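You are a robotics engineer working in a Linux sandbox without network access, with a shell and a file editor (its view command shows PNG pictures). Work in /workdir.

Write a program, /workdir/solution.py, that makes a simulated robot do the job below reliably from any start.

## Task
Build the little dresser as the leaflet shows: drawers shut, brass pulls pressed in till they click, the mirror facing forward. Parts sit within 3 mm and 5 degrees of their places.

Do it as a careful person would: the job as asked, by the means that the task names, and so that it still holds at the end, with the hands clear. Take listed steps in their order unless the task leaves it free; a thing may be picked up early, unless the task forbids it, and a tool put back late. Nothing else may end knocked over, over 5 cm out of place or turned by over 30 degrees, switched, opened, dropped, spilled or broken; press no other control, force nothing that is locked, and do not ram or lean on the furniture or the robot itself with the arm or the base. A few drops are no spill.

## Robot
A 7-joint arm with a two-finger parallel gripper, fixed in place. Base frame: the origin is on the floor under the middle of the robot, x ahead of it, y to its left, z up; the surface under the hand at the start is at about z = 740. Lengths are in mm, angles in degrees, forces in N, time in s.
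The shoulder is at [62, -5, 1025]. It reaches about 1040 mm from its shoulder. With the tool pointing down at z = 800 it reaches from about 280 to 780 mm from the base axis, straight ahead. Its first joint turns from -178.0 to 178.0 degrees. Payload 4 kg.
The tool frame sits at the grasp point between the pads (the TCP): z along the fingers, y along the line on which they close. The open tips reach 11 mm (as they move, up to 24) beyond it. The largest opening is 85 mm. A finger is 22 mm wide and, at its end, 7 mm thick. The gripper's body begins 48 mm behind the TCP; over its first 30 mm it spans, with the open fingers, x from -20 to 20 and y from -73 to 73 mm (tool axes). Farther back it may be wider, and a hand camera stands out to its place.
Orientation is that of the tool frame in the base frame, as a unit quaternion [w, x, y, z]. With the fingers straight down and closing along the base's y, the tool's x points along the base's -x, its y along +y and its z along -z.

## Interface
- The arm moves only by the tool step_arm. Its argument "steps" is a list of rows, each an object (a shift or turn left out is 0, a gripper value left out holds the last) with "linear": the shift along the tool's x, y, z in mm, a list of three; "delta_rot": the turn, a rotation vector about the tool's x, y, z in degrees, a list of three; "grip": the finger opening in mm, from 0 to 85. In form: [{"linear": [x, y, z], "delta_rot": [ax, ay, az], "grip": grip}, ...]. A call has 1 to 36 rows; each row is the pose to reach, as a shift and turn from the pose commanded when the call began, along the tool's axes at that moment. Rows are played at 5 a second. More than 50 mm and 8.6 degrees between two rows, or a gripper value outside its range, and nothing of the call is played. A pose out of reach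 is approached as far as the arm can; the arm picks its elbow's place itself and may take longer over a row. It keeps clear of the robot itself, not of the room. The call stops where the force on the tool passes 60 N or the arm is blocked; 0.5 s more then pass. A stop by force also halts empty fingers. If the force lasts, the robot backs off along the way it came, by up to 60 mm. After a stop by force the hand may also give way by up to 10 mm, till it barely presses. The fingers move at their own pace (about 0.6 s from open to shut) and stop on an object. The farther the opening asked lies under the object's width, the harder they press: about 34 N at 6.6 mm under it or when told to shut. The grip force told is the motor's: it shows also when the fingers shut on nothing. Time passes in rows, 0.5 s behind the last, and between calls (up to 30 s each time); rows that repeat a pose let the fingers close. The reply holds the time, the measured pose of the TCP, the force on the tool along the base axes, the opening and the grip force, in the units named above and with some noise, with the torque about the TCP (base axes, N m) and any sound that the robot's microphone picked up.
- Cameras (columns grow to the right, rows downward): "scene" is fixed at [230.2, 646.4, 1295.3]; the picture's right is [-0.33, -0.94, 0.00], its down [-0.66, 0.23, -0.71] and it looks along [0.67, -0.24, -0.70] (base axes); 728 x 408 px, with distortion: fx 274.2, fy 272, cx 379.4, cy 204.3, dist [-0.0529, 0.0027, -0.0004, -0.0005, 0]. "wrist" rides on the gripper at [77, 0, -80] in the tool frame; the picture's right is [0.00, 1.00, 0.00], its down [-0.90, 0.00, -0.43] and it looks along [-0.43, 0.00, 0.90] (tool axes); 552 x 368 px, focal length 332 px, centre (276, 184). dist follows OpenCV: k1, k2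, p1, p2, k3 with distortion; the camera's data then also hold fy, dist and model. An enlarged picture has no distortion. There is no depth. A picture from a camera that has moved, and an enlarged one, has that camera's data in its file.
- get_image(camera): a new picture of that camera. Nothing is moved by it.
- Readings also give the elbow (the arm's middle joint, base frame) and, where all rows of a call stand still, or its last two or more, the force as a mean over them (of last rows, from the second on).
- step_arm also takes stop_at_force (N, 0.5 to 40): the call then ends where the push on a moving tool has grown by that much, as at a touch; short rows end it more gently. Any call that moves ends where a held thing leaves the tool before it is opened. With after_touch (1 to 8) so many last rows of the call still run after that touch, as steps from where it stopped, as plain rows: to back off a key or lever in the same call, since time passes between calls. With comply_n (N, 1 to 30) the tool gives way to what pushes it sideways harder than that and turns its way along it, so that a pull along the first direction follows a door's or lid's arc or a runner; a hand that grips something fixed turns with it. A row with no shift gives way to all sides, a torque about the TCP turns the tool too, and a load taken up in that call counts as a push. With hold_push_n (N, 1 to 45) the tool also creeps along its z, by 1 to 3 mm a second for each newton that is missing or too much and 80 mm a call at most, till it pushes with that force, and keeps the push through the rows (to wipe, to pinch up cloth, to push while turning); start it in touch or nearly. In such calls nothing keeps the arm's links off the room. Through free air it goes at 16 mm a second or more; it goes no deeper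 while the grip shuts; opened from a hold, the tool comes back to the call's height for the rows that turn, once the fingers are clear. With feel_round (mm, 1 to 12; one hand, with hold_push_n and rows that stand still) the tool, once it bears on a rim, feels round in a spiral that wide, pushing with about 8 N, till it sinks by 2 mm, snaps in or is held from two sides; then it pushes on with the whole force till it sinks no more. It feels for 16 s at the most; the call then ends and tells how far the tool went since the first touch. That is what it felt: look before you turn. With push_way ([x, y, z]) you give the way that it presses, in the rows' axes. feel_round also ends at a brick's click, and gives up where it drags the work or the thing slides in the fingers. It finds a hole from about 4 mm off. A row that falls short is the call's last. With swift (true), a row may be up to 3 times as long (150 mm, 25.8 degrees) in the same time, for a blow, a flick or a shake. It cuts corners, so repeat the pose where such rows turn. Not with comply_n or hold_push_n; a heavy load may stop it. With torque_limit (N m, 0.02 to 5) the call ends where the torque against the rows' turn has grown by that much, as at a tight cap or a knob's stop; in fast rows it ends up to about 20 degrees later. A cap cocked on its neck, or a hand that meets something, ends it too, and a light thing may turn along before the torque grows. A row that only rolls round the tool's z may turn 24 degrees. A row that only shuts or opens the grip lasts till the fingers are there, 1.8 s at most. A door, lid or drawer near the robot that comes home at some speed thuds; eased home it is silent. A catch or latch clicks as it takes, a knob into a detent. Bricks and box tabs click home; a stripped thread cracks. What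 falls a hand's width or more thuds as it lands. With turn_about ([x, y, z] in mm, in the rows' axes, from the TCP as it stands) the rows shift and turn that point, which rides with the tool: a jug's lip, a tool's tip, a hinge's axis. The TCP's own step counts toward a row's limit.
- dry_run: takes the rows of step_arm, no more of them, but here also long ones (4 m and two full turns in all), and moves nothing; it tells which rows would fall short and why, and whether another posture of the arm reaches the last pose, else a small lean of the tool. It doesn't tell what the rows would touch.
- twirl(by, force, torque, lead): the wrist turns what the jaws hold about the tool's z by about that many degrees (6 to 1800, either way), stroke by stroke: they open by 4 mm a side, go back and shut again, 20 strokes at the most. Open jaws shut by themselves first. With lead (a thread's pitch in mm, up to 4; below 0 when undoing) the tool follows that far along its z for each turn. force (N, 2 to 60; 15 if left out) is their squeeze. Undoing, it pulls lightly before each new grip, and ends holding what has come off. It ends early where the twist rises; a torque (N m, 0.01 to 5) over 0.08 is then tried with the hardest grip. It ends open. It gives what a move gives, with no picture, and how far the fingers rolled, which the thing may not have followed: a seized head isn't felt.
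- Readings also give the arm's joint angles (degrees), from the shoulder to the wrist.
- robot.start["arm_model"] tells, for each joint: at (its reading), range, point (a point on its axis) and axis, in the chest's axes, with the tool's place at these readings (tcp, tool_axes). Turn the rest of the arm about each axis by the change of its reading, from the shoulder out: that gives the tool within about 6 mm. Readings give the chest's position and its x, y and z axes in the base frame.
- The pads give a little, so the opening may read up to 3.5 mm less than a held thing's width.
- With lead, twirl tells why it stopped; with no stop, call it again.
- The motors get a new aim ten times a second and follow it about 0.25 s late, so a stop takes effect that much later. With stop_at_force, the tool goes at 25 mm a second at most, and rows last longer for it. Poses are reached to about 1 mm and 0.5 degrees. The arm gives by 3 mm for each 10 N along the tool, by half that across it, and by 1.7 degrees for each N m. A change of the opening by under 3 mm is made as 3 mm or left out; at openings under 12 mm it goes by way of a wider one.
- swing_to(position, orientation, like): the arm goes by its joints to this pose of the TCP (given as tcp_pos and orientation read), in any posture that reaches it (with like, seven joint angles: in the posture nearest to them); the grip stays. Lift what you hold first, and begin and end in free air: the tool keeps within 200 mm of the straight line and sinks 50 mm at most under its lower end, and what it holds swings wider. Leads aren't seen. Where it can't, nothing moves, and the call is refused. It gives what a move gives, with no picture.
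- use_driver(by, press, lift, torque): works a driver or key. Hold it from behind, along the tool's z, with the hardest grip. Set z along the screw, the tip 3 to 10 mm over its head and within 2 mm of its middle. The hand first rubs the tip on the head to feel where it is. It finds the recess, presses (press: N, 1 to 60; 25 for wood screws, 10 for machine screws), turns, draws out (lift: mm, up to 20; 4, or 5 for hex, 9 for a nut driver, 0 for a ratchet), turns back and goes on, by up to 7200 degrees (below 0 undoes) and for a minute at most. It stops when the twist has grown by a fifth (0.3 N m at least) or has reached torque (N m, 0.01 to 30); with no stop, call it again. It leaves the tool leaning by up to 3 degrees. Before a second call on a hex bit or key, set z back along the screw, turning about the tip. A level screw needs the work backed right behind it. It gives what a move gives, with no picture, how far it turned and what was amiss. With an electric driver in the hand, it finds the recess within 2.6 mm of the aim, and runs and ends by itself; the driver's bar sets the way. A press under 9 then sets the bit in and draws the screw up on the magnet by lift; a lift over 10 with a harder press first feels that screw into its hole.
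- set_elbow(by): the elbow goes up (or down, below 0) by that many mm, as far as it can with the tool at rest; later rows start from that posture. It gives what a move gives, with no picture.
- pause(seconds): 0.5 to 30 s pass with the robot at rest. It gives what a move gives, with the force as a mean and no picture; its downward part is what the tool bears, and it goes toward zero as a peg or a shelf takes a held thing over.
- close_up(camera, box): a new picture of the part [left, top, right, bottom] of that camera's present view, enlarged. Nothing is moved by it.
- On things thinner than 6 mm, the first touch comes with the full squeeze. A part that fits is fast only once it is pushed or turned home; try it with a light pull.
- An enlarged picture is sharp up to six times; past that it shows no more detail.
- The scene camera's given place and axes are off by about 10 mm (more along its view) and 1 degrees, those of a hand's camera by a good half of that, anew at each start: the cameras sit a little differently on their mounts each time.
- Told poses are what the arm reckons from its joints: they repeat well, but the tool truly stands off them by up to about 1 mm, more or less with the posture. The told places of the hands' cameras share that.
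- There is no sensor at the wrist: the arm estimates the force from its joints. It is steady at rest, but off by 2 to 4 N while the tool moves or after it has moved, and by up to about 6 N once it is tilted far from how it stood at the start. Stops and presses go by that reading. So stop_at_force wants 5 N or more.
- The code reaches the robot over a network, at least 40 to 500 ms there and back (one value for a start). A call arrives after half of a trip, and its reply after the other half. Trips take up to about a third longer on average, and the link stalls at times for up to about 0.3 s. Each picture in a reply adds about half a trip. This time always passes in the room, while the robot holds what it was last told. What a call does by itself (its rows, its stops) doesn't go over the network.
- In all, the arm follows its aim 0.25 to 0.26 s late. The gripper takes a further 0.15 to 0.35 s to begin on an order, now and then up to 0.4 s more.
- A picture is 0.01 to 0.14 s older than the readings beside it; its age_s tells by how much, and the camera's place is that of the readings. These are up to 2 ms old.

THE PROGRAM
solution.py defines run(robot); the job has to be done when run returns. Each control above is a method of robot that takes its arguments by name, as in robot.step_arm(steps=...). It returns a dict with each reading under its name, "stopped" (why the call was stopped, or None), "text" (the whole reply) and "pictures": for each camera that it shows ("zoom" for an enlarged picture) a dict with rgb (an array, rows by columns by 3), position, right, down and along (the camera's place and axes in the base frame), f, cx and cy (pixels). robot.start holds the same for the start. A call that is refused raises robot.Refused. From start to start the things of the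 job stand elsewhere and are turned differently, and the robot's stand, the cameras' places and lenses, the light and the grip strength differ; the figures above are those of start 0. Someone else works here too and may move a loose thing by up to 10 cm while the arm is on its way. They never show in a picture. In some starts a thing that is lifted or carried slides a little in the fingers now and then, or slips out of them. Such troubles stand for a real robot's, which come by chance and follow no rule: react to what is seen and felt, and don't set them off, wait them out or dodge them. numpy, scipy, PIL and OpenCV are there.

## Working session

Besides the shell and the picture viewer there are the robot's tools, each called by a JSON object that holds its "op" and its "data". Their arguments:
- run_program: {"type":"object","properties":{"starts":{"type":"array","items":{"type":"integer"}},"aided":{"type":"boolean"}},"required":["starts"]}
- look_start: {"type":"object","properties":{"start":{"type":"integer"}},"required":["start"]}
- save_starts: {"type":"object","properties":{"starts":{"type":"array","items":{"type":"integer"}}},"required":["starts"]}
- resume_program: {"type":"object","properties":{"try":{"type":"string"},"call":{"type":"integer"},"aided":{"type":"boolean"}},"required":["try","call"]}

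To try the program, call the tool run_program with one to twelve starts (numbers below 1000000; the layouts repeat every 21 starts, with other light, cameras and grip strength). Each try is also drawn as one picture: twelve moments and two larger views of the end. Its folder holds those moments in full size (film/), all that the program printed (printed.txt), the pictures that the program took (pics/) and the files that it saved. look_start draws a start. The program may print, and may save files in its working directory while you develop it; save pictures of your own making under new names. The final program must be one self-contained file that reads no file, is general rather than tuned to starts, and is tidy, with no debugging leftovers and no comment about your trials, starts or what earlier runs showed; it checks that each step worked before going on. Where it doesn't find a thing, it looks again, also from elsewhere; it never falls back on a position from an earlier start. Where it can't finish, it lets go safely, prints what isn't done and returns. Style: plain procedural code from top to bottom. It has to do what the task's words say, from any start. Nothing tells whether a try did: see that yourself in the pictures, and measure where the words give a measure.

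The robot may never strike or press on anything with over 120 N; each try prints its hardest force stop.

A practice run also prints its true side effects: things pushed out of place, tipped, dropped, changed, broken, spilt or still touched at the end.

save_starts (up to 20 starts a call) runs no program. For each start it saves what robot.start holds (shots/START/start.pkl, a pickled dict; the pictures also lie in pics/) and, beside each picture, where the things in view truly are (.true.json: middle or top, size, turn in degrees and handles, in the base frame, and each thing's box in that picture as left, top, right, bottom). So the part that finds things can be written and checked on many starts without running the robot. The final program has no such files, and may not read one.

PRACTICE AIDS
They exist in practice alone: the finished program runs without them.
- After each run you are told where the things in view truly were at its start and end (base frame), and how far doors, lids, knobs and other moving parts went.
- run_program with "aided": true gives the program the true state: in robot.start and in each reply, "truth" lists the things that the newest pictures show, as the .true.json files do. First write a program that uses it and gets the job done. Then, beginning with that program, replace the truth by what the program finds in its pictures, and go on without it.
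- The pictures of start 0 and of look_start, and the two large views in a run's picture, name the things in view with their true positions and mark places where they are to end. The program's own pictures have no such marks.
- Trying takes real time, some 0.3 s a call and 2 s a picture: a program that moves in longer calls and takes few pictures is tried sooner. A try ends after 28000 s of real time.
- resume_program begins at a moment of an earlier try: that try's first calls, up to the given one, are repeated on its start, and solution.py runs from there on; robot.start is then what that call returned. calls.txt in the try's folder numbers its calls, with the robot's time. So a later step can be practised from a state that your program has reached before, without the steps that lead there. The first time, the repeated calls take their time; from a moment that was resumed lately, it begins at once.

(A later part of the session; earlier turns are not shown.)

```bash
cd /workdir && wc -l src/*.py && cat src/a_head.py src/b_parts.py
```

```text
    76 src/a_head.py
   112 src/b_parts.py
   315 src/c_arm.py
   414 src/d_sight.py
   292 src/dd_loose.py
   186 src/e_round.py
   473 src/f_plan.py
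   455 src/g_job.py
  2323 total
"""Builds the little dresser from its kit, step by step as the leaflet shows.

Every thing of the kit has a model made of boxes.  The hand camera finds the things by their
colours and measures them by their edges; the same boxes keep the arm's ways clear.
Lengths are in mm, angles in degrees, forces in N.  A pose is a 4x4 matrix.
"""
from copy import deepcopy
from functools import cache
from itertools import product
from types import SimpleNamespace

import cv2
import numpy as np
from scipy.optimize import least_squares
from scipy.spatial.transform import Rotation


class Trouble(Exception):
    """A step could not be done."""


class Impasse(Trouble):
    """A trouble that is likely to be the same at the next try."""


# ---------------------------------------------------------------- poses

def pose(shift=(0, 0, 0), turn=(0, 0, 0)):
    """The pose with this shift and rotation vector."""
    result = np.eye(4)
    result[:3, :3] = cv2.Rodrigues(np.radians(np.asarray(turn, float)))[0]
    result[:3, 3] = shift
    return result


def shift(x=0, y=0, z=0):
    return pose((x, y, z))


def turn(x=0, y=0, z=0):
    return pose(turn=(x, y, z))


def inverse(frame):
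    return np.linalg.inv(frame)


def apply(frame, points):
    return np.asarray(points, float) @ frame[:3, :3].T + frame[:3, 3]


def offset(start, end):
    """The shift and rotation vector, in the axes of `start`, that lead from there to `end`."""
    step = inverse(start) @ end
    return np.r_[step[:3, 3], Rotation.from_matrix(step[:3, :3]).as_rotvec(degrees=True)]


def moved(frame, by):
    return frame @ pose(by[:3], by[3:])


def apart(start, end):
    """The distance and the angle between two poses."""
    by = offset(start, end)
    return np.linalg.norm(by[:3]), np.linalg.norm(by[3:])


def bearing(vector):
    return np.degrees(np.arctan2(vector[1], vector[0]))


def downward(heading=0, lean=0):
    """Fingers down, the camera's side towards `heading`, the tips swung that way by `lean`."""
    return turn(z=heading) @ turn(x=180) @ turn(y=lean)


# ---------------------------------------------------------------- the kit

GREY, GREEN, RED, PALE, PURPLE, BRASS, GLASS = range(7)


def block(x0, x1, y0, y1, z0, z1, colour, holes=()):
    """A box less its holes, as rows of x0, x1, y0, y1, z0, z1 and colour."""
    boxes = [[*sorted((x0, x1)), *sorted((y0, y1)), z0, z1, colour]]
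    for hole in holes:
        hole = np.sort(np.reshape(hole, (3, 2))).ravel()
        rest = []
        for box in boxes:
            if any(hole[i] >= box[i + 1] or hole[i + 1] <= box[i] for i in (0, 2, 4)):
                rest.append(box)
                continue
            for i in (4, 2, 0):
                if hole[i] > box[i]:
                    rest.append(box[:i + 1] + [hole[i]] + box[i + 2:])
                    box[i] = hole[i]
                if hole[i + 1] < box[i + 1]:
                    rest.append(box[:i] + [hole[i + 1]] + box[i + 1:])
                    box[i + 1] = hole[i + 1]
        boxes = rest
    return boxes


def rod(radius, y0, y1, colour):
    """A round rod along y, as a stack of boxes."""
    levels = radius * np.array([-1, -0.82, -0.45, 0.45, 0.82, 1])
    return [[-half, half, y0, y1, low, high, colour] for low, high, half
            in zip(levels, levels[1:], radius * np.array([0.4, 0.77, 1, 0.77, 0.4]))]


def side_panel(inward):
    return (block(-5, 5, -56, 64, 0, 128, RED, [(0, 6 * inward, 50.3, 57.3, -1, 129)])
            + block(-5, 5, -48, 48, -14, 0, RED) + block(-5, 5, -38, 38, 128, 133, RED)
            + block(-3, 3, -36, 36, 133, 135, RED)
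            + block(5 * inward, 12 * inward, -53.5, 47, 37, 42, PALE)
            + block(5 * inward, 12 * inward, -53.5, 47, 79, 84, PALE))


# In a part's own frame x runs along the dresser's width, y to its back and z up.
BOXES = {kind: np.array(boxes, float) for kind, boxes in {
    "plinth": block(-108, 108, -70, 70, -20, 0, GREEN,
                    [(x - 5.5, x + 5.5, -48.5, 48.5, -15, 1) for x in (-90.25, 90.25)]),
    "left side": side_panel(1),
    "right side": side_panel(-1),
    "back": block(-89.5, 89.5, -3, 3, 0, 127, PALE),
    "drawer": block(-93.7, 93.7, -9, 0, 0, 40, RED) + block(-78, 78, 0, 97, 0, 4, PURPLE)
    + block(-84, 84, 0, 103, 0, 32.4, PALE, [(-78, 78, -1, 97, -1, 33)]),
    "top": block(-105.8, 105.8, -69, 69, 0, 20, RED,
                 [(x - 6.5, x + 6.5, 30.5, 43.5, 8, 21) for x in (-70, 70)])
    + block(-43, 43, -11, 11, 20, 36, PURPLE),
    "pull": rod(8, -14, 0, BRASS) + block(-2.7, 2.7, 0, 8, -2.7, 2.7, BRASS),
    "post": block(-4.7, 4.7, -4.7, 4.7, 0, 1.5, RED) + block(-6, 6, -6, 6, 1.5, 78, RED)
    + block(-6, 6, -7.5, 7.5, 78, 98, RED, [(-7, 7, -3.5, 3.5, 84, 99)]),
    "mirror": block(-61, 61, -4, 4, 0, 100, RED, [(-55, 55, -5, -3, 6, 94)])
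    + block(-55, 55, -4, -3, 6, 94, GLASS)
    + block(-79, -61, -3, 3, 56, 68, BRASS) + block(61, 79, -3, 3, 56, 68, BRASS),
    "rack": block(-120, 120, -98, 98, 0, 20, PALE,
                  [(x - half, x + half, -93, 93, 6, 21)
                   for x, half in ((96, 5.85), (32, 5.85), (-32, 4), (-96, 5))]),
    "post holder": block(-45, 45, -20, 20, 0, 16, PALE,
                         [(x - 6.9, x + 6.9, -6.9, 6.9, 4, 17) for x in (-25, 25)]),
    "pull holder": block(-60, 60, -18, 18, 0, 12, PALE,
                         [(x - 8.35, x + 8.35, -12, 3.3, 7, 13) for x in (-40, 0, 40)]),
    "leaflet": block(-210, 210, 0, 12, 0, 297, GREY) + block(50, 148, -1, 0, 18, 83, RED)
    + block(-128, -78, -1, 0, 22, 65, RED) + block(-185, -120, -1, 0, 210, 238, GREEN),
}.items()}

# How the things that stand free rest on the table.
RESTING = {"plinth": shift(z=22), "leaflet": shift(z=7) @ turn(x=-30)}

# Where the parts wait in their stands, and where they go on the plinth.
STOCK = {
    "rack": {"right side": shift(96, -2, 20), "left side": shift(32, -2, 20),
             "back": pose((-32, 0, 6), (0, 0, 90)), "mirror": pose((-96, 0, 6), (0, 0, 90))},
    "post holder": {"post 1": shift(-25, 0, 4), "post 2": shift(25, 0, 4)},
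    "pull holder": {"pull 1": shift(-40, 3, 15), "pull 2": shift(0, 3, 15),
                    "pull 3": shift(40, 3, 15)},
}
LEVELS = (0, 42, 84)
PLACES = {"plinth": np.eye(4), "left side": shift(x=-90.25), "right side": shift(x=90.25),
          "back": shift(y=53.8), "top": shift(z=128), "mirror": shift(0, 37, 164),
          "post 1": shift(-70, 37, 136), "post 2": shift(70, 37, 136),
          **{f"drawer {i + 1}": shift(0, -56, z) for i, z in enumerate(LEVELS)},
          **{f"pull {i + 1}": shift(0, -65, z + 20.6) for i, z in enumerate(LEVELS)}}


def kind_of(name):
    return name.rstrip(" 123")


def boxes_of(name):
    return BOXES[kind_of(name)]


def corners_of(name, frame=np.eye(4)):
    """The corners of a thing's bounding box."""
    boxes = boxes_of(name)
    return apply(frame, list(product(*zip(boxes[:, 0:6:2].min(0), boxes[:, 1:6:2].max(0)))))


def middle_of(name, frame=np.eye(4)):
    return corners_of(name, frame).mean(0)


def bulk_of(name):
    """The area of the largest face of a thing's bounding box."""
    return np.sort(np.ptp(corners_of(name), axis=0))[1:].prod()
```

```bash
cd /workdir && cat src/c_arm.py src/e_round.py
```

```text
# ---------------------------------------------------------------- the arm and its ways

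UPPER_ARM, FOREARM, HAND = 420.8, 314.4, 309.5
LOWEST = np.array([-175, -126, -175, 12, -175, -117, -175])
HIGHEST = np.array([175, 126, 175, 145, 175, 117, 175])
MAST = np.array([-110, 175])
SWIVELS = np.arange(-80.0, 81, 10)
MOUNT = shift(77, 0, -80) @ turn(y=-25.5) @ turn(z=90)

state = SimpleNamespace()


def begin(robot):
    """Sets up what the program knows at the start."""
    state.robot = robot
    state.reply = robot.start
    state.aim = measured()
    state.opening = 85
    state.shoulder = np.array(robot.start["chest position"]) + (60, 0, 0)
    state.table = 740.0
    state.camera_error = np.eye(4)
    state.unseen = 220
    state.poses = {}
    state.riders = {"plinth": {}, **deepcopy(STOCK)}
    state.stances = {name: np.eye(4) for name in PLACES}
    state.lost = {}
    state.sounds = ""
    state.doubt = 0
    state.held = None
    state.random = np.random.default_rng(0)


def measured():
    w, x, y, z = state.reply["orientation"]
    return pose(state.reply["tcp_pos"], Rotation.from_quat((x, y, z, w)).as_rotvec(degrees=True))


def tips(opening):
    """How far the finger tips stand out beyond the TCP."""
    return np.sqrt(57.15 ** 2 - (opening / 2 - 5.5) ** 2) - 32.7


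@cache
def hand_boxes(opening):
    pad, tip = opening / 2, tips(opening)
    boxes = (block(-20, 20, -73, 73, -78, tip - 62, GREY) + block(-30, 30, -66, 66, -100, -78, GREY)
             + block(-38, 38, -38, 38, -160, -100, GREY) + block(-46, 46, -46, 46, -355, -160, GREY)
             + block(0, 88, -46, 46, -170, -128, GREY) + block(-56, -30, -22, 22, -122, -80, GREY))
    for side in (-1, 1):
        boxes += (block(-11, 11, side * pad, side * (pad + 8), tip - 20, tip, GREY)
                  + block(-13.5, 13.5, side * pad, side * (pad + 20), tip - 38, tip - 20, GREY)
                  + block(-19.5, 19.5, side * pad, side * min(pad + 42, 74), tip - 62, tip - 38, GREY))
    return np.array(boxes + block(38, 100, -22, 22, -115, -68, GREY))


@cache
def hand_corners(opening):
    return np.concatenate([list(product(*box[:6].reshape(3, 2))) for box in hand_boxes(opening)])


def about(axis, angles):
    return Rotation.from_euler(axis, np.reshape(angles, (-1, 1))).as_matrix()


def links(joints):
    """The axes of the upper arm and of the forearm for rows of joint angles."""
    q = np.radians(np.atleast_2d(joints)).T
    upper = about("z", q[0]) @ about("y", q[1])
    return upper, upper @ about("z", -q[2]) @ about("y", q[3])


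def tool_at(joints):
    """The tool's poses for rows of joint angles."""
    q = np.radians(np.atleast_2d(joints)).T
    upper, fore = links(joints)
    hand = fore @ about("z", -q[4]) @ about("y", q[5]) @ about("z", np.pi - q[6])
    tools = np.tile(np.eye(4), (len(hand), 1, 1))
    tools[:, :3, :3] = hand
    tools[:, :3, 3] = state.shoulder + (UPPER_ARM * upper + FOREARM * fore + HAND * hand)[:, :, 2]
    return tools


def off_mast(joints):
    """How far the arm's middle line stays from the mast on the robot's stand."""
    upper, fore = links(joints)
    elbow = UPPER_ARM * upper[:, None, :2, 2]
    shares = np.linspace(0, 1, 9)[:, None]
    line = np.concatenate([shares * elbow, elbow + shares * FOREARM * fore[:, None, :2, 2]], 1)
    return np.linalg.norm(line - MAST, axis=2).min(1)


def joints_for(tool):
    """The joint angles for a pose, a row for each swivel, and their margins to the limits."""
    wrist = tool[:3, 3] - HAND * tool[:3, 2] - state.shoulder
    bend = (wrist @ wrist - UPPER_ARM ** 2 - FOREARM ** 2) / (2 * UPPER_ARM * FOREARM)
    q3 = np.radians(SWIVELS)
    q4 = np.full(len(q3), np.arccos(np.clip(bend, -1, 1)))
    x, y = FOREARM * np.sin(q4) * np.cos(q3), -FOREARM * np.sin(q4) * np.sin(q3)
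    z = UPPER_ARM + FOREARM * np.cos(q4)
    out = np.sqrt(np.maximum(x ** 2 + z ** 2 - wrist[2] ** 2, 0))
    q2 = np.arctan2(out, wrist[2]) - np.arctan2(x, z)
    q1 = np.arctan2(wrist[1], wrist[0]) - np.arctan2(y, out)
    shoulder = np.degrees([q1, q2, q3, q4]).T
    hand = links(shoulder)[1].transpose(0, 2, 1) @ tool[:3, :3]
    q5 = -np.arctan2(hand[:, 1, 2], hand[:, 0, 2])
    q6 = np.arccos(np.clip(hand[:, 2, 2], -1, 1))
    q7 = np.arctan2(hand[:, 2, 1], hand[:, 2, 0])
    joints = np.c_[shoulder, np.degrees([q5, q6, q7]).T]
    margin = np.minimum.reduce([np.minimum(joints - LOWEST, HIGHEST - joints).min(1), joints[:, 5],
                                (out - 100) / 4, (off_mast(joints) - 90) / 2])
    return joints, margin - 30 * max(bend - 1, 0)


def posture(*tools):
    """The joint angles for the first pose, in the swivel that suits all the poses, and its ease."""
    joints, margins = zip(*(joints_for(tool) for tool in tools))
    ease = np.minimum(np.min(margins, 0), 25) - 0.08 * np.abs(SWIVELS)
    ease[np.ptp(joints, axis=0).max(1) > 120] = -99
    best = ease.argmax()
    return joints[0][best], ease[best]


def solids(frames, boxes):
    """The middles, axes and half sizes of the boxes at each of the frames."""
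    frames = np.reshape(frames, (-1, 4, 4))
    low, high = boxes[:, 0:6:2], boxes[:, 1:6:2]
    middles = (low + high) / 2 @ frames[:, :3, :3].transpose(0, 2, 1) + frames[:, None, :3, 3]
    return (middles.reshape(-1, 3), np.repeat(frames[:, :3, :3], len(boxes), 0),
            np.tile((high - low) / 2, (len(frames), 1)))


def joined(*many):
    """Several sets of solids as one."""
    return [np.concatenate(column) for column in zip(*many)]


def obstacles(without=()):
    """The table, the robot's foot and all known things but the held one."""
    fixed = block(*(state.shoulder[[0, 0, 1, 1]] + (-60, 60, -60, 60)), 0, 1090, GREY)
    if "table" not in without:
        fixed += block(-2000, 2000, -2000, 2000, 0, state.table + state.unseen, GREY)
    return joined(solids(np.eye(4), np.array(fixed)),
                  *(solids(frame, boxes_of(name)) for name, frame in state.poses.items()
                    if name != state.held and name not in without))


def clearance(frames, boxes, others):
    """For each frame, how far the boxes stay from the other solids; told up to 40 mm."""
    middle, axes, half = solids(frames, boxes)
    gaps = np.full(len(middle), 40.0)
    local = np.einsum("ijk,jkl->ijl", middle[:, None] - others[0], others[1])
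    rough = np.linalg.norm(np.maximum(np.abs(local) - others[2], 0), axis=2)
    i, j = np.nonzero(rough - np.linalg.norm(half, axis=1)[:, None] < 40)
    own = axes[i].transpose(0, 2, 1) @ others[1][j]
    plain = np.broadcast_to(np.eye(3), own.shape)
    across = np.cross(own[:, :, None], plain[:, None]).reshape(-1, 9, 3)
    across[np.linalg.norm(across, axis=2) < 1e-3] = (0, 0, 1)
    across /= np.linalg.norm(across, axis=2, keepdims=True)
    ways = np.concatenate([own, plain, across], 1)
    room = (np.abs(ways @ local[i, j, :, None]) - np.abs(ways) @ others[2][j, :, None]
            - np.abs(ways @ own.transpose(0, 2, 1)) @ half[i, :, None])
    np.minimum.at(gaps, i, room.max((1, 2)))
    return gaps.reshape(-1, len(boxes)).min(1)


def room_along(tools, others):
    """The clearance of the hand and of what it holds at each of these poses."""
    gaps = clearance(tools, hand_boxes(state.opening), others)
    if state.held:
        gaps = np.minimum(gaps, clearance(tools @ state.grasp, boxes_of(state.held), others))
    return gaps


def lose(name, frame):
    """Notes that a part is missing, and where it last was."""
    state.lost[name] = middle_of(name, frame)
    for table in (state.poses, state.stances, *state.riders.values()):
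        table.pop(name, None)


def heed(reply, aim):
    """Takes in the reply to a move; tells whether the move ran to its end."""
    state.reply = reply
    state.sounds += str(reply.get("heard", ""))
    state.aim = measured() if reply["stopped"] else aim
    if state.held and (reply["gripper_width"] < state.hold.width - 4.5
                       or "left the tool" in str(reply["stopped"])):
        name, state.held = state.held, None
        lose(name, state.aim @ state.grasp)
        raise Trouble(f"the {name} slipped out of the fingers")
    return not reply["stopped"]


def settle():
    heed(state.robot.pause(seconds=0.6), state.aim)


def grip(opening):
    """Opens or shuts the fingers with the tool at rest; tells how wide they stand then."""
    heed(state.robot.step_arm(steps=3 * [{"grip": opening}]), state.aim)
    state.opening = max(opening, state.reply["gripper_width"])
    return state.reply["gripper_width"]


def follow(tools, **options):
    """Moves the tool through these poses, one a row; tells whether nothing stopped it."""
    for first in range(0, len(tools), 33):
        batch = list(tools[first:first + 33])
        steps = [offset(state.aim, tool) for tool in batch + 2 * batch[-1:]]
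        rows = [{"linear": list(by[:3]), "delta_rot": list(by[3:])} for by in steps]
        if not heed(state.robot.step_arm(steps=rows, **options), batch[-1]):
            return False
    return True


def slide(goal, pace=20.0, **options):
    """Moves the tool straight to a pose, `pace` mm a row; tells whether nothing stopped it."""
    by = offset(state.aim, goal)
    count = int(max(np.linalg.norm(by[:3]) / pace, np.linalg.norm(by[3:]) / 4) + 1)
    return follow([moved(state.aim, by * (i + 1) / count) for i in range(count)], **options)


def creep(goal, force, pace=2.0):
    """Moves straight and slowly till the tool is there or meets this force; tells what is left."""
    slide(goal, pace, stop_at_force=force)
    return apart(measured(), goal)[0]


def waypoint(tool, height, reach):
    """The pose raised to a height and drawn in to a reach."""
    result = tool.copy()
    out = tool[:2, 3] - state.shoulder[:2]
    result[:2, 3] -= out * max(1 - reach / np.linalg.norm(out), 0)
    result[2, 3] = max(tool[2, 3], height)
    return result


def routes(start, end):
    """Lists of postures that lead from one posture to another, the plainest first."""
    def raised(joints, height, reach):
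        options, margins = joints_for(waypoint(tool_at(joints)[0], height, reach))
        cost = np.abs(options - joints).max(1) - 3 * np.minimum(margins, 10)
        return [options[cost.argmin()]] if margins[cost.argmin()] > 3 else []

    def ladder(joints, height):
        rungs = np.arange(tool_at(joints)[0, 2, 3] + 50, height - 20, 50)
        return [above for rung in rungs for above in raised(joints, rung, 1000)]

    levels = list(product((820, 870, 930, 1000, 1070, 1140, 1210), (800, 600, 500, 420)))
    found = [[start, end], [start, np.r_[(start[0] + end[0]) / 2, 20, 0, 80, 0, 70, (start[6] + end[6]) / 2], end]]
    for level in levels:
        first, last = raised(start, *level), raised(end, *level)
        found += [[start, *first, *last, end]] if first and last else []
        found += [[start, *one, end] for one in (first, last) if one]
    yield from sorted(found, key=lambda way: np.linalg.norm(np.diff(way, axis=0), axis=1).sum())
    for level in levels:
        yield [start, *ladder(start, level[0]), *raised(start, *level),
               *raised(end, *level), *ladder(end, level[0])[::-1], end]


def route(start, end):
    """Postures that lead from one to the other, as clear of all things as can be."""
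    others = obstacles()
    ends = tool_at([start, end])
    gaps = room_along(ends, others)
    best, best_share = None, 0.1
    for way in routes(start, end):
        path = np.concatenate([np.linspace(a, b, int(np.abs(b - a).max() / 2.5) + 3)
                               for a, b in zip(way, way[1:])])
        if off_mast(path).min() < min(88, off_mast(start)[0] - 5):
            continue
        tools = tool_at(path)
        gone = np.linalg.norm(tools[:, None, :3, 3] - ends[:, :3, 3], axis=2)
        need = np.clip((0.7 * gaps + 0.15 * gone).min(1), 3, 35)
        share = (room_along(tools, others) / need).min()
        if share > best_share + 0.05 * (best is not None and len(way) > len(best)):
            best, best_share = way, share
        if share >= 1:
            break
    return best


def swing(tool, joints):
    """Moves to a nearby pose by the joints, or else straight."""
    x, y, z, w = Rotation.from_matrix(tool[:3, :3]).as_quat()
    try:
        reply = state.robot.swing_to(position=list(tool[:3, 3]), orientation=[w, x, y, z],
                                     like=list(joints))
        arrived = heed(reply, tool)
    except state.robot.Refused:
        arrived = slide(tool)
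    if not arrived:
        raise Trouble(f"the arm was stopped on its way: {state.reply['stopped']}")


def travel(goal, *later):
    """Takes the tool through free air to a pose, in a posture that also reaches the later ones.

    Tells whether there was a clear way.
    """
    end, ease = posture(goal, *later)
    way = route(np.array(state.reply["joint angles"]), end) if ease > 0 else None
    if way is None:
        return False
    stops = []
    for a, b in zip(way, way[1:]):
        count = int(np.ceil(np.abs((b - a) / (40, 30, 40, 40, 40, 40, 90)).max() - 0.05))
        stops += list(np.linspace(a, b, count + 1)[1:])
    for joints in stops[:-1]:
        swing(tool_at(joints)[0], joints)
    swing(goal, end)
    settle()
    return True


# ---------------------------------------------------------------- looking round

LOOSE = ("plinth", "drawer 1", "drawer 2", "drawer 3", "top", "rack", "post holder", "pull holder",
         "leaflet")
SWEEPS = (np.linspace(-45, 85, 5), np.linspace(-70, 110, 7))


def viewpoint(point, heading, slant, distance):
    """The tool's pose from which the camera looks at a point, `slant` off the vertical."""
    tool = downward(heading, slant + 25.5)
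    camera = tool @ MOUNT
    return shift(*(point - distance * camera[:3, 2] - camera[:3, 3])) @ tool


def views_from(tools, most=99):
    """Views from the first of these poses that the arm can get to."""
    views = []
    for tool in tools:
        if (len(views) < most and posture(tool)[1] > 3
                and room_along(tool[None], obstacles())[0] > 20 and travel(tool)):
            views.append(look())
    return views


def views_of(name, frame, distance, most):
    """A few views from above of a thing at this pose, from ways that differ."""
    point = middle_of(name, frame)
    screens = {other: place for other, place in things_near(point).items()
               if other not in with_riders(name, frame)}
    outward = bearing(point - state.shoulder)
    views, ways = [], []
    for slant, heading in ((-5, 0), *product((-28, 25), (70, -70, 0, 110, -110, 35, -35, 150, -150))):
        tool = viewpoint(point, outward + heading, slant, distance)
        camera = tool @ MOUNT
        if (len(views) < most and all(way @ camera[:3, 2] < 0.93 for way in ways)
                and cast(camera[:3, 3], point[None], screens)[0] > 1 - 60 / distance
                and (found := views_from([tool]))):
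            views += found
            ways.append(camera[:3, 2])
    return views


def keep_above(height):
    """Lifts the hand over a height above the table and keeps it there, since things stand unseen."""
    state.unseen = 0
    if height and apply(state.aim, hand_corners(state.opening))[:, 2].min() < state.table + height + 20:
        plain = shift(*state.aim[:3, 3]) @ downward(bearing(state.aim[:3, 3] - state.shoulder))
        for tool, reach in product((state.aim, plain), (700, 550, 450)):
            if travel(waypoint(tool, state.table + height + 100, reach)):
                break
    state.unseen = height


def sweep(azimuths):
    """Views of the whole table, the near half first."""
    views = []
    for reach, slant, order in ((420, -5, 1), (720, 25, -1)):
        views += views_from([viewpoint(
            apply(turn(z=azimuth), (reach, 0, state.table)) + state.shoulder * (1, 1, 0),
            azimuth, slant, 530) for azimuth in azimuths[::order]])
    return views


def survey():
    """Sweeps the camera over the table until all things of the kit are found."""
    views = []
    for azimuths in SWEEPS:
        views += sweep(azimuths)
        missing = [name for name in LOOSE
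                   if name not in state.poses and not find(name, views, state.shoulder, 900)]
        if not missing:
            break
    if set(missing) - {"leaflet"}:
        raise Trouble(f"not found: {', '.join(missing)}")
    state.unseen = 0
    return views


def find_again(name):
    """Looks for a thing that is no longer where it stood on the table; tells whether it was found."""
    before = state.poses[name]
    middle = middle_of(name, before)
    keep_above(0 if name in STEPS else 180)
    views, found = [], False
    for distance, most, radius in ((480, 1, 150), (540, 3, 300)):
        if not found:
            views += views_of(name, before, distance, most)
            found = bool(views) and find(name, views, middle, radius)
    if found and name == "plinth" and apart(before, state.poses[name])[1] > 90:
        note(name, state.poses[name] @ turn(z=180))
    state.unseen = 0
    return found


def track_down(name, spot):
    """Looks for a part round a spot, from afar and then from near; gives its pose if it shows."""
    distance = 130 + np.linalg.norm(np.ptp(corners_of(name), axis=0))
    keep_above(150)
    views = views_of(name, shift(*spot[:2], state.table + 20) @ shift(*-middle_of(name)),
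                     300 + distance / 2, 3)
    guess = None
    for _ in range(3):
        for stand in STOCK:
            if views and guess is None and near(state.poses[stand][:3, 3], spot):
                refine(stand, views, (5, 5, 0.5, 0.1, 0.1, 4))
        frame, share = locate(name, views, spot, guess) if views else (None, 0)
        if frame is None or not -5 < middle_of(name, frame)[2] - state.table < 330:
            break
        if guess is not None and np.linalg.norm(middle_of(name, frame) - spot) < 40:
            return frame if share > 0.3 and len(views) > 1 else None
        spot, guess, state.poses[name], state.unseen = middle_of(name, frame), frame, frame, 0
        views = views_of(name, frame, distance, 4)
        del state.poses[name]
    return None


def likely_spots(name):
    """Where a missing part last was, and then where sweeps over the table show its colours."""
    last = state.lost[name]
    yield last
    for azimuths in SWEEPS:
        keep_above(150)
        found = [patch for view in sweep(azimuths) for patch in patches(name, view)
                 if np.linalg.norm((patch.place - state.shoulder)[:2]) < 950]
        if "leaflet" in state.poses:
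            leaflet = solids(state.poses["leaflet"], boxes_of("leaflet"))
            found = [patch for patch in found if patch.place[2] < state.table + 25
                     or clearance(shift(*patch.place), np.zeros((1, 6)), leaflet)[0] > 12]
        for _ in range(3):
            if found:
                spot = max(found, key=lambda patch: min(patch.area / bulk_of(name), 0.7)
                           - np.linalg.norm(patch.place - last) / 1000).place
                found = [patch for patch in found if np.linalg.norm(patch.place - spot) > 100]
                yield spot


def seek(name):
    """Finds a missing part and notes how it lies."""
    frame = next((frame for frame in (track_down(name, spot) for spot in likely_spots(name))
                  if frame is not None), None)
    state.unseen = 0
    if frame is None:
        raise Impasse(f"the {name} is not to be found")
    del state.lost[name]
    note(name, tidied(name, frame))
    if kind_of(name) == "pull" and state.poses[name][2, 2] > 0.9999:
        state.stances[name] = np.eye(4)


def calibrate():
    """Finds how the camera sits on the hand, from views of the plinth from all sides."""
    for _ in range(3):
        plinth = resting("plinth", state.poses["plinth"])
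        outward = bearing(plinth[:3, 3] - state.shoulder)
        views = views_from([viewpoint(
            apply(shift(*plinth[:3, 3]) @ turn(z=outward), (x, y, 0)), outward + heading, slant, distance)
            for heading, slant, distance, x, y in (
                (130, 0, 320, 0, 0), (90, -25, 350, 0, -50), (45, 0, 290, -50, 40),
                (0, 15, 310, 50, -60), (0, -25, 400, 0, 70), (-45, -25, 350, -60, -40),
                (-90, 5, 300, 60, 30), (-130, -15, 330, 0, 0), (-60, -20, 200, -30, -50),
                (0, -20, 190, 50, 40), (60, -20, 200, -40, 50))])
        sightings = []
        for view in views:
            frame = fit("plinth", plinth, [view], (9, 9, 5, 0.8, 0.8, 1.5))[0]
            frame, share, matches = fit("plinth", frame, [view], (2, 2, 2, 0.5, 0.5, 0.5))
            if share > 0.5:
                sightings.append((frame, matches[0]))
        if len(sightings) >= max(4, len(views) - 1):
            error, plinth, miss = solve_camera(sightings, plinth)
            if miss < 0.6:
                state.camera_error = error
                state.pad_middle = np.median([pad_middle(view) for view in views])
                return note("plinth", resting("plinth", plinth))
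        if not find_again("plinth"):
            break
    raise Trouble("the views of the plinth do not agree")


def refine(name, views, spread=(2.5, 2.5, 0.7, 0.15, 0.15, 1)):
    """Measures a thing on the table anew; tells whether it is still about where it was."""
    frame, share, _ = fit(name, resting(name, state.poses[name]), views, spread)
    if share > 0.5:
        note(name, frame)
    return share > 0.5
```

```bash
cd /workdir && cat src/f_plan.py
```

```text
# ---------------------------------------------------------------- holds

HOVER = 75


def hold_of(tool, width, opening, cost, skew=np.eye(4)):
    """The tool's pose in a part's frame, how thick the part is there, and the hold's drawbacks.

    The part turns by `skew` as the fingers shut on it.
    """
    return SimpleNamespace(tool=tool, width=width, opening=opening, cost=cost, skew=skew)


def top_holds(width, opening, spot, heading, alongs, leans, foot=None):
    """Holds from above, from either end of a part.

    The camera should see the part's near `foot`: how far out and how high that is, and how far
    out the camera has to be for it.
    """
    found = []
    for end, along, lean in product((0, 180), alongs, leans):
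        tool = shift(x=along, z=spot[2]) @ downward(0, lean)
        cost = 0.08 * abs(along) + 0.12 * abs(lean)
        if foot:
            camera = tool @ MOUNT
            _, down, ahead = apply(inverse(camera), (foot[0], 0, foot[1]))
            cost += min(max(foot[2] - camera[0, 3], 0)
                        + 2 * max(-np.degrees(down / ahead) - 27, 0), 20)
        found.append(hold_of(shift(*spot[:2]) @ turn(z=heading + end) @ tool, width, opening, cost))
    return found


def pull_holds():
    """Holds on a pull's head in which the pads end just behind the pin and just over the table."""
    found = []
    for lean in (20, 24, 28, 32):
        tool = downward(-90, -lean)
        fore, rear = apply(tool, [(-11, 0, tips(16)), (11, 0, tips(16))])
        found.append(hold_of(shift(y=-1.2 - fore[1], z=-7 - rear[2]) @ tool, 16, 26, 0.4 * lean - 8))
    return found


def tipping_holds(skew):
    """Holds on a pull's head in which the pads clear the table whether it stands or lies."""
    found = []
    for roll, lean, end in product((0, 180), (24, 30, 56, 62), (0, 180)):
        tool = downward(-90, lean) @ turn(z=end)
        _, y, z = apply(tool, [(-11, 0, tips(16)), (11, 0, tips(16))]).min(0)
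        found.append(hold_of(turn(y=roll) @ shift(y=-13.2 - y, z=-7.4 - z) @ tool, 16, 26, 10, skew))
    return found


def handling(holds, lift, hosts, looks, way=(0, 0, 1), turns=((0, 0, 0),)):
    """How a part is put in.

    It comes free of its stand after `lift`.  `hosts` tells which parts take it in, and at which
    of its points.  It goes home against `way`, with a look at each of the distances in `looks`,
    the last just before it enters.  It sits the same after each of the `turns`.
    """
    return SimpleNamespace(holds=holds, lift=lift, hosts=hosts, looks=looks, way=np.array(way),
                           turns=[turn(*by) for by in turns])


LEANS = range(-40, 41, 5)
EITHER_WAY = ((0, 0, 0), (0, 0, 180))
SIDE = handling(top_holds(10, 26, (0, 4, 128), 90, range(-20, 31, 10), LEANS, (60, 0, 78)),
                14, {"plinth": (0, 0, 0)}, (50, 19))
HANDLING = {
    "left side": SIDE, "right side": SIDE,
    "back": handling(top_holds(6, 34, (0, 0, 120), 0, range(20, 61, 10), LEANS, (89.5, 0, 107)),
                     14, {"left side": (-89.5, 0, 128), "right side": (89.5, 0, 128)}, (168, 133),
                     turns=EITHER_WAY),
    "drawer": handling(top_holds(9, 25, (0, -4.5, 35), 0, range(-20, 21, 10), LEANS[3:-3], (80, 32, 0)),
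                       40, {"left side": (-85, 0, 16), "right side": (85, 0, 16)}, (109, 109), (0, -1, 0)),
    "top": handling(top_holds(22, 40, (0, 0, 46), 0, (0,), (0,)),
                    20, {"left side": (-90, 0, 4), "right side": (90, 0, 4)}, (42, 12)),
    "pull": handling(pull_holds(), 10, {"drawer": (0, 0, 0)}, (30, 12), (0, -1, 0),
                     [(0, roll, 0) for roll in (0, -20, 20, -40, 40)]),
    "post": handling(top_holds(12, 26, (0, 0, 92), 90, (0,), LEANS, (7.5, 0, 30)),
                     12, {"top": (0, 0, 12)}, (48, 17), turns=EITHER_WAY),
    "mirror": handling(top_holds(8, 30, (0, 0, 100), 0, range(0, 46, 9), LEANS, (66, 0, 84)),
                       14, {"post 1": (-70, 0, 70), "post 2": (70, 0, 70)}, (104, 75, 19)),
}


def side_pinches(inward):
    return [(-5, 5, -56, 64, 0, 133, 0), (-5, 5, -38, 38, 128, 133, 1),
            (*sorted((5 * inward, 12 * inward)), -53.5, 47, 37, 84, 2)]


# Where else the fingers can pinch a part: boxes, each with the axis along which they close.
PINCHES = {
    "left side": side_pinches(1), "right side": side_pinches(-1),
    "back": [(-89.5, 89.5, -3, 3, 0, 127, 1)],
    "drawer": [(-93.7, 93.7, -9, 0, 0, 40, 1), (-78, 78, 97, 103, 4, 32, 1),
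               (-84, -78, 0, 97, 4, 32, 0), (78, 84, 0, 97, 4, 32, 0)],
    "top": [(-40, 40, -11, 11, 20, 34, 1), (-105.8, 105.8, -69, 69, 0, 20, 2)],
    "pull": [(-8, 8, -13, -1, -1.6, 1.6, 0), (-2.5, 2.5, -14, 8, -2.5, 2.5, 1)],
    "post": [(-6, 6, -6, 6, 35, 83, 0), (-6, 6, -6, 6, 35, 80, 1)],
    "mirror": [(-61, 61, -4, 4, 0, 100, 1), (-79, -61, -3, 3, 56, 68, 2), (61, 79, -3, 3, 56, 68, 2)],
}


def skews_of(name, frame):
    """The turns that a part may make as the fingers shut on it, each with its cost."""
    if kind_of(name) != "pull" or stand_of(name) != name:
        return [(np.eye(4), 0)]
    head = shift(*apply(frame, (0, -7, 0)))
    costs = {by: abs(by) * np.hypot(*frame[:2, 1]) for by in range(-75, 91, 15)}
    return [(inverse(frame) @ head @ turn(z=by) @ inverse(head) @ frame, cost)
            for by, cost in costs.items() if cost < 35]


def pinches_at(name, frame, site, half, angle):
    """Holds on the two faces of a box of a part, with the tool turned by an angle between them."""
    base, width = site @ turn(y=angle), 2 * half[1]
    face = (np.arange(1500)[:, None] * (0.7549, 0, 0.5698) % 1 * 2 - 1) * half * (1, 0, 1)
    x, _, z = apply(turn(y=-angle), face).T
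    weight = apply(inverse(base), middle_of(name))[::2]
    lowest = apply(frame @ base, hand_corners(width))[:, 2].min() - state.table
    found = []
    for side, depth in product(np.linspace(x.min() - 7, x.max() + 7, 15), (4, 6, 9, 13, 18, 24)):
        strip = np.abs(x - side) < 11
        tip = z[strip].min() + depth if strip.any() else -999
        covered = strip & (z < tip) & (z > tip - 34)
        area = 4 * half[0] * half[2] * covered.mean()
        step = np.array([side, 0, tip - tips(width)])
        if area > 15 and lowest + (frame @ base)[2, :3] @ step > 0.8:
            patch = np.array([x[covered].mean(), z[covered].mean()])
            rim = min(11 - abs(patch[0] - side), tip - patch[1])
            found.append((base @ shift(*step), 150 / area + 12 / rim
                          + 0.7 * np.linalg.norm(patch - weight) / np.sqrt(area)))
    return found


def pinches(name, frame):
    """All sorts of holds by which the fingers could take a part as it lies."""
    others = obstacles(without=[name])
    found = []
    for (skew, extra), (*box, axis), flip, angle in product(
            skews_of(name, frame), PINCHES[kind_of(name)], (0, 180), range(0, 360, 8)):
        low, high = np.reshape(box, (3, 2)).T
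        width = high[axis] - low[axis]
        site = pose((low + high) / 2, ((0, 0, 90), (0, 0, 0), (90, 0, 0))[axis]) @ turn(z=flip)
        if (frame @ skew @ site @ turn(y=angle))[2, 2] > -0.2:
            continue
        options = pinches_at(name, frame @ skew, site, np.abs((high - low) @ site[:3, :3]) / 2, angle)
        if options:
            tools = np.array([frame @ skew @ tool for tool, _ in options])
            shut = clearance(tools, hand_boxes(width + 4), joined(solids(frame @ skew, boxes_of(name)), others))
            holds = []
            for opening, risk in ((min(width + 14, 85), 0), (min(width + 8, 85), 8)):
                if not holds:
                    gaps = np.minimum(shut, clearance(tools, hand_boxes(opening),
                                                      joined(solids(frame, boxes_of(name)), others)))
                    holds = [hold_of(tool, width, opening, cost + extra + risk + 3 * max(1.5 - gap, 0), skew)
                             for (tool, cost), gap in zip(options, gaps) if gap > 0.4]
            found += sorted(holds, key=lambda hold: hold.cost)[:7:2]
    return found


def special_holds(name, frame):
    """The holds that are made for this kind of part, as far as they serve to move it elsewhere."""
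    if kind_of(name) != "pull":
        return HANDLING[kind_of(name)].holds
    return [hold for skew, _ in skews_of(name, frame) for hold in tipping_holds(skew) if frame[2, 1] > 0.9]


# ---------------------------------------------------------------- places

STEPS = ("right side", "left side", "back", "drawer 1", "drawer 2", "drawer 3", "top",
         "pull 1", "pull 2", "pull 3", "post 1", "post 2", "mirror")

SOCKETS = {"rack": [pose((x, 0, 6), (0, 0, yaw)) for x in (96, 32, -32, -96) for yaw in (0, 180)],
           "post holder": [pose((x, 0, 4), (0, 0, yaw)) for x in (-25, 25) for yaw in (0, 90, 180, 270)]}
SIDE_RESTS = [("rack", turn(), 0), ("rack", turn(x=-90), 15), ("rack", turn(x=180), 25),
              (None, turn(y=90), 25), (None, turn(y=-90), 25)]

# Where a part can be set down (in a stand or on the table), how it is turned there, and at what cost.
RESTS = {
    "left side": SIDE_RESTS, "right side": SIDE_RESTS,
    "back": [("rack", turn(z=90) @ turn(y=by), 15 * (by % 180 > 0)) for by in (0, 90, 180, 270)],
    "mirror": [("rack", turn(z=90) @ turn(y=by), cost) for by, cost in ((0, 0), (72.2, 15), (-72.2, 15), (180, 25))]
    + [(None, turn(x=by), 25) for by in (90, -90)],
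    "post": [("post holder", turn(), 0)] + [(None, turn(x=90) @ turn(z=by), 15) for by in (0, 90, 180, 270)],
    "drawer": [(None, turn(), 0)] + [(None, turn(y=90 * side) @ turn(z=-5.4 * side), 25) for side in (-1, 1)],
    "top": [(None, turn(), 0)],
    "pull": [(None, turn(), 0), (None, turn(y=180), 0), (None, turn(x=90), 15)],
}


def stand_of(name):
    """The thing that the part waits in or sits on, or else the part itself."""
    return next((stand for stand, riders in state.riders.items() if name in riders), name)


def move_to_stand(name, stand, frame):
    """Notes that a part has left the stand that it was in, and where it is now."""
    state.riders.get(stand_of(name), {}).pop(name, None)
    if stand:
        state.riders[stand][name] = None
    note(name, frame)


def straightened(name):
    """A part's pose between the fingers: one that leans a little in its stand stands up."""
    stance = state.stances.get(name)
    return state.poses[name] if stance is None else upright(state.poses[name] @ inverse(stance)) @ stance


def tidied(name, frame):
    """Of the poses in which a back or a pull looks just the same, the most upright one."""
    middle = shift(*middle_of(name) * (1, 0, 1))
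    step = {"back": 180, "pull": 0.5}.get(kind_of(name), 360)
    return max((frame @ middle @ turn(y=by) @ inverse(middle) for by in np.arange(0, 360, step)),
               key=lambda same: same[2, 2])


def hosts_of(name):
    hosts = HANDLING[kind_of(name)].hosts
    return {name.replace("pull", host) if host == "drawer" else host: at for host, at in hosts.items()}


def place_of(name):
    """Where a part belongs, going by where the parts that take it in truly stand."""
    place = upright(state.poses["plinth"]) @ PLACES[name]
    points = np.array([apply(inverse(place) @ state.poses[host] @ inverse(PLACES[host]) @ PLACES[name], at)
                       for host, at in hosts_of(name).items()])
    miss = (points - list(hosts_of(name).values())).mean(0)
    miss[2] = state.table + 22 + PLACES[name][2, 3] - place[2, 3] if "pull" in name else miss[2]
    return place @ pose(miss, (0, 0, bearing(points[-1] - points[0])))


def on_way_in(name, out):
    """The part's pose `out` mm before its place; a drawer floats midway between its runners."""
    return place_of(name) @ shift(*(out * HANDLING[kind_of(name)].way + (0, 0, 2.2 * ("drawer" in name))))


def lane_of(name):
    """The part's poses on its way in, from the first look on; a drawer comes down into its lane."""
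    frames = [on_way_in(name, out) for out in np.linspace(HANDLING[kind_of(name)].looks[0], 0, 5)]
    return np.array([shift(z=60) @ frames[0]] * ("drawer" in name) + frames)


def free_spots(name, stance):
    """Some roomy places on the table, not far from a part, where it can stand in this way."""
    hull = cv2.convexHull(np.float32(state.outline))
    low, high = state.outline.min(0), state.outline.max(0)
    frames = np.array([pose((x, y, state.table), (0, 0, yaw)) for x, y, yaw in product(
        np.arange(low[0], high[0], 35), np.arange(low[1], high[1], 35), range(0, 360, 30))])
    corners = corners_of(name, stance)
    frames = frames[[all(cv2.pointPolygonTest(hull, tuple(point[:2]), True) > 10
                         for point in apply(frame, 0.3 * corners)) for frame in frames]]
    others = obstacles(without=[name, "table"])
    if "drawer 3" not in state.riders["plinth"]:
        lane = upright(state.poses["plinth"]) @ shift(y=-120)
        others = joined(others, solids(lane, np.array(block(-100, 100, -60, 60, -20, 100, GREY))))
    room = clearance(frames, np.c_[corners.min(0) - 40, corners.max(0) + 40].reshape(1, 6), others) + 40
    worth = room - np.linalg.norm(frames[:, :3, 3] - middle_of(name, state.poses[name]), axis=1) / 15
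    worth[room < 12] = -np.inf
    chosen = []
    while len(chosen) < 70 and worth.max() > -np.inf:
        distance = np.linalg.norm(frames[:, :3, 3] - frames[worth.argmax(), :3, 3], axis=1)
        chosen += list(frames[(distance == 0) & (worth > -np.inf)])
        worth[distance < 80] = -np.inf
    return chosen


def rest_of(stand, stance, spot, cost, risk):
    return SimpleNamespace(stand=stand, stance=stance, frame=spot @ stance, merit=-cost - risk,
                           upright=not cost, onward=None)


def rests_of(name, ways):
    """The places where a part can be set down, in groups by how it is turned there.

    A post whose turn it is can also be stood straight into its place.
    """
    others = obstacles(without=[name])
    groups = []
    if ways and kind_of(name) == "post":
        groups.append([rest_of("plinth", np.eye(4), ways[0].place @ turn(*by), 0, 15) for by in EITHER_WAY])
    for stand, rotation, cost in RESTS[kind_of(name)]:
        points = np.concatenate([apply(rotation, list(product(*box[:6].reshape(3, 2))))
                                 for box in boxes_of(name)])
        stance = shift(0, -middle_of(name, rotation)[1], -points[:, 2].min()) @ rotation
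        if stand:
            spots = [upright(state.poses[stand]) @ socket for socket in SOCKETS[stand]]
            room = clearance(shift(z=3) @ spots @ stance, boxes_of(name), others)
        else:
            spots = free_spots(name, stance)
            room = np.full(len(spots), 3)
        groups.append([rest_of(stand, stance, spot, cost, 2 * max(2 - gap, 0))
                       for spot, gap in zip(spots, room) if gap > 0.3])
    return [group for group in groups if group]


# ---------------------------------------------------------------- planning

HOPELESS = -150


def picking(name, frame, hold):
    """The tool's poses above a part, on it, and with the part lifted."""
    tool = frame @ hold.tool
    return [tool @ shift(z=-HOVER), tool, shift(z=HANDLING[kind_of(name)].lift + 20) @ tool]


def merit_of(tools, hold, others):
    """How easily and how clear of the other things the hand gets to these poses; 0 at best.

    After setbacks some chance is mixed in, so that other ways get their turn.
    """
    ease = posture(*tools)[1]
    if ease < 1:
        return ease - 200
    room = min(clearance(np.array(tools), hand_boxes(hold.opening), others).min(),
               clearance(tools[1], hand_boxes(hold.width), others)[0])
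    return min(ease, 12) - 12 + 2 * (min(room, 5) - 5) - 200 * (room < 0.3) - state.doubt * state.random.random()


def ways_in(name, source):
    """The holds and turns with which a part can be put into its place, best first."""
    how = HANDLING[kind_of(name)]
    others, own = obstacles(without=[source, *in_the_way(name)]), solids(np.eye(4), boxes_of(name))
    lane = lane_of(name)
    found = []
    for hold, spin in product(how.holds, how.turns):
        tools = lane @ spin @ hold.tool
        if clearance(hold.tool, hand_boxes(0)[-1:], own)[0] > 3:
            merit = merit_of([*tools, tools[-1] @ shift(z=-HOVER)], hold, others)
            found.append(SimpleNamespace(merit=merit - hold.cost - 6 * abs(spin[0, 2]), hold=hold, spin=spin,
                                         place=lane[-1] @ spin))
    return sorted(found, key=lambda way: -way.merit)


def straight_plan(name, frame, ways, others):
    """The best way to take a part from this pose straight to its place."""
    best = SimpleNamespace(merit=-999)
    for way in ways:
        if way.merit < max(best.merit, HOPELESS):
            break
        merit = way.merit + merit_of(picking(name, frame, way.hold), way.hold, others)
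        if merit > best.merit:
            best = SimpleNamespace(merit=merit, hold=way.hold, spin=way.spin, rest=None)
    return best


def rest_at(name, rest, frame):
    """Notes that a part has come to a resting place, in about this pose."""
    move_to_stand(name, rest.stand, tidied(name, frame))
    state.stances[name] = rest.stance @ inverse(frame) @ state.poses[name]


def merit_onward(name, rest, ways):
    """How well a part that is not upright at a resting place could be set upright from there."""
    if kind_of(name) == "pull":
        return ways[0].merit - 35
    saved = state.poses, state.riders, state.stances
    same = np.allclose(rest.stance, state.stances.get(name, 0))
    state.poses, state.riders, state.stances = deepcopy(saved)
    rest_at(name, rest, rest.frame)
    merit = max(straight_plan(name, state.poses[name], ways, obstacles(without=[name])).merit,
                detour(name, ways, upright_only=True).merit)
    state.poses, state.riders, state.stances = saved
    return merit if same else max(merit, -85)


def detour(name, ways=None, hold=None, upright_only=False):
    """The best way to set a part down so that it can then be taken in one of these ways.

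    With a hold, the part is in the fingers already.
    """
    frame = state.poses[name] if hold else straightened(name)
    others = obstacles(without=[name])
    takes = [(0, hold)] if hold else [
        (merit_of(picking(name, frame @ one.skew, one), one, others) - one.cost, one)
        for one in pinches(name, frame) + special_holds(name, frame)]
    takes = [(merit, one) for merit, one in takes if merit > HOPELESS]
    pairs = []
    for rests in rests_of(name, ways) if takes else ():
        if upright_only and not rests[0].upright:
            continue
        for rest in rests if ways else ():
            rest.merit += (straight_plan(name, tidied(name, rest.frame), ways, others).merit if rest.upright
                           else ways[0].merit - 35)
        rests.sort(key=lambda rest: -rest.merit)
        for merit, one in takes:
            tools = np.array([frame @ one.skew, rests[0].frame]) @ one.tool
            leans = np.degrees(np.arccos(-0.999 * tools[:, 2, 2]))
            if leans[1] < 100 and apply(tools[1], hand_corners(one.width))[:, 2].min() > state.table + 0.3:
                pairs.append((merit - 5 - leans @ leans / 700, one, rests))
    best, patience = SimpleNamespace(merit=-999), 12
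    pairs.sort(key=lambda pair: -pair[0] - pair[2][0].merit)
    for count, (merit, one, rests) in enumerate(pairs):
        if count > 12 and best.merit > pairs[0][0] + pairs[0][2][0].merit - 10 - count / 10:
            break
        for rest in rests:
            if merit + rest.merit > max(best.merit, HOPELESS):
                total = merit + rest.merit + merit_of(picking(name, rest.frame, one), one, others)
                if total > max(best.merit, HOPELESS) and ways and not rest.upright:
                    if rest.onward is None and patience:
                        rest.onward, patience = merit_onward(name, rest, ways), patience - 1
                    total += min((-999 if rest.onward is None else rest.onward) - ways[0].merit + 35, 0)
                if total > best.merit:
                    best = SimpleNamespace(merit=total, hold=one, rest=rest)
    return best


def lane_gaps(name):
    """How far each of the things that stand free is from a part on its way in."""
    lane, built = lane_of(name), ["plinth", *state.riders["plinth"]]
    return {other: clearance(lane, boxes_of(name), solids(frame, boxes_of(other))).min()
            for other, frame in state.poses.items() if other not in built and other != state.held}


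def in_the_way(name):
    """The loose parts that have to be set aside before this one can go in."""
    return [other for other, gap in lane_gaps(name).items()
            if gap < 6 and other in STEPS and stand_of(other) == other]


def like_parts(name):
    return [part for part in STEPS if kind_of(part) == kind_of(name) and stand_of(part) != "plinth"]


def give_name(name, source):
    """Swaps the names of two like parts."""
    for table in (state.poses, state.stances, *state.riders.values()):
        table.update({b: table.pop(a) for a, b in {name: source, source: name}.items() if a in table})


def plan(name):
    """Which part to move next on the way to having this one in its place, and how."""
    blocking = in_the_way(name)
    sources = like_parts(name)
    sources = ([part for part in sources if part in blocking]
               or [part for part in sources if part not in state.stances] or sources)
    for other in blocking:
        if other != sources[0]:
            aside = detour(other)
            if aside.merit > HOPELESS or lane_gaps(name)[other] < 2.5:
                return other, aside
    ways = ways_in(name, sources[0])
    plans = [(part, straight_plan(part, straightened(part), ways, obstacles(without=[part])))
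             for part in sources]
    if max(one.merit for _, one in plans) < ways[0].merit - 20:
        for part in sources:
            plans.append((part, detour(part, ways)))
            if plans[-1][1].merit > ways[0].merit - 40:
                break
    source, best = max(plans, key=lambda entry: entry[1].merit)
    give_name(name, source)
    return name, best


def choose_front():
    """The plinth is the same from both sides: makes that one the front which suits the arm."""
    poses, riders = state.poses, state.riders
    merits = {}
    for flip in (0, 180):
        state.poses, state.riders = deepcopy((poses, riders))
        note("plinth", poses["plinth"] @ turn(z=flip))
        merits[flip] = 0
        for name in STEPS:
            ways, blocking = ways_in(name, name), in_the_way(name)
            gap = min(gap for other, gap in lane_gaps(name).items() if other not in blocking)
            merits[flip] += min(gap - 8, 0) - 200 * (gap < 2) + max(
                ways[0].merit - 20, straight_plan(name, straightened(name), ways, obstacles([name])).merit)
            merits[flip] -= 15 * (name == "drawer 1") * max(len(blocking) - any("drawer" in b for b in blocking), 0)
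            move_to_stand(name, "plinth", place_of(name))
    state.poses, state.riders = poses, riders
    note("plinth", poses["plinth"] @ turn(z=max(merits, key=merits.get)))
```

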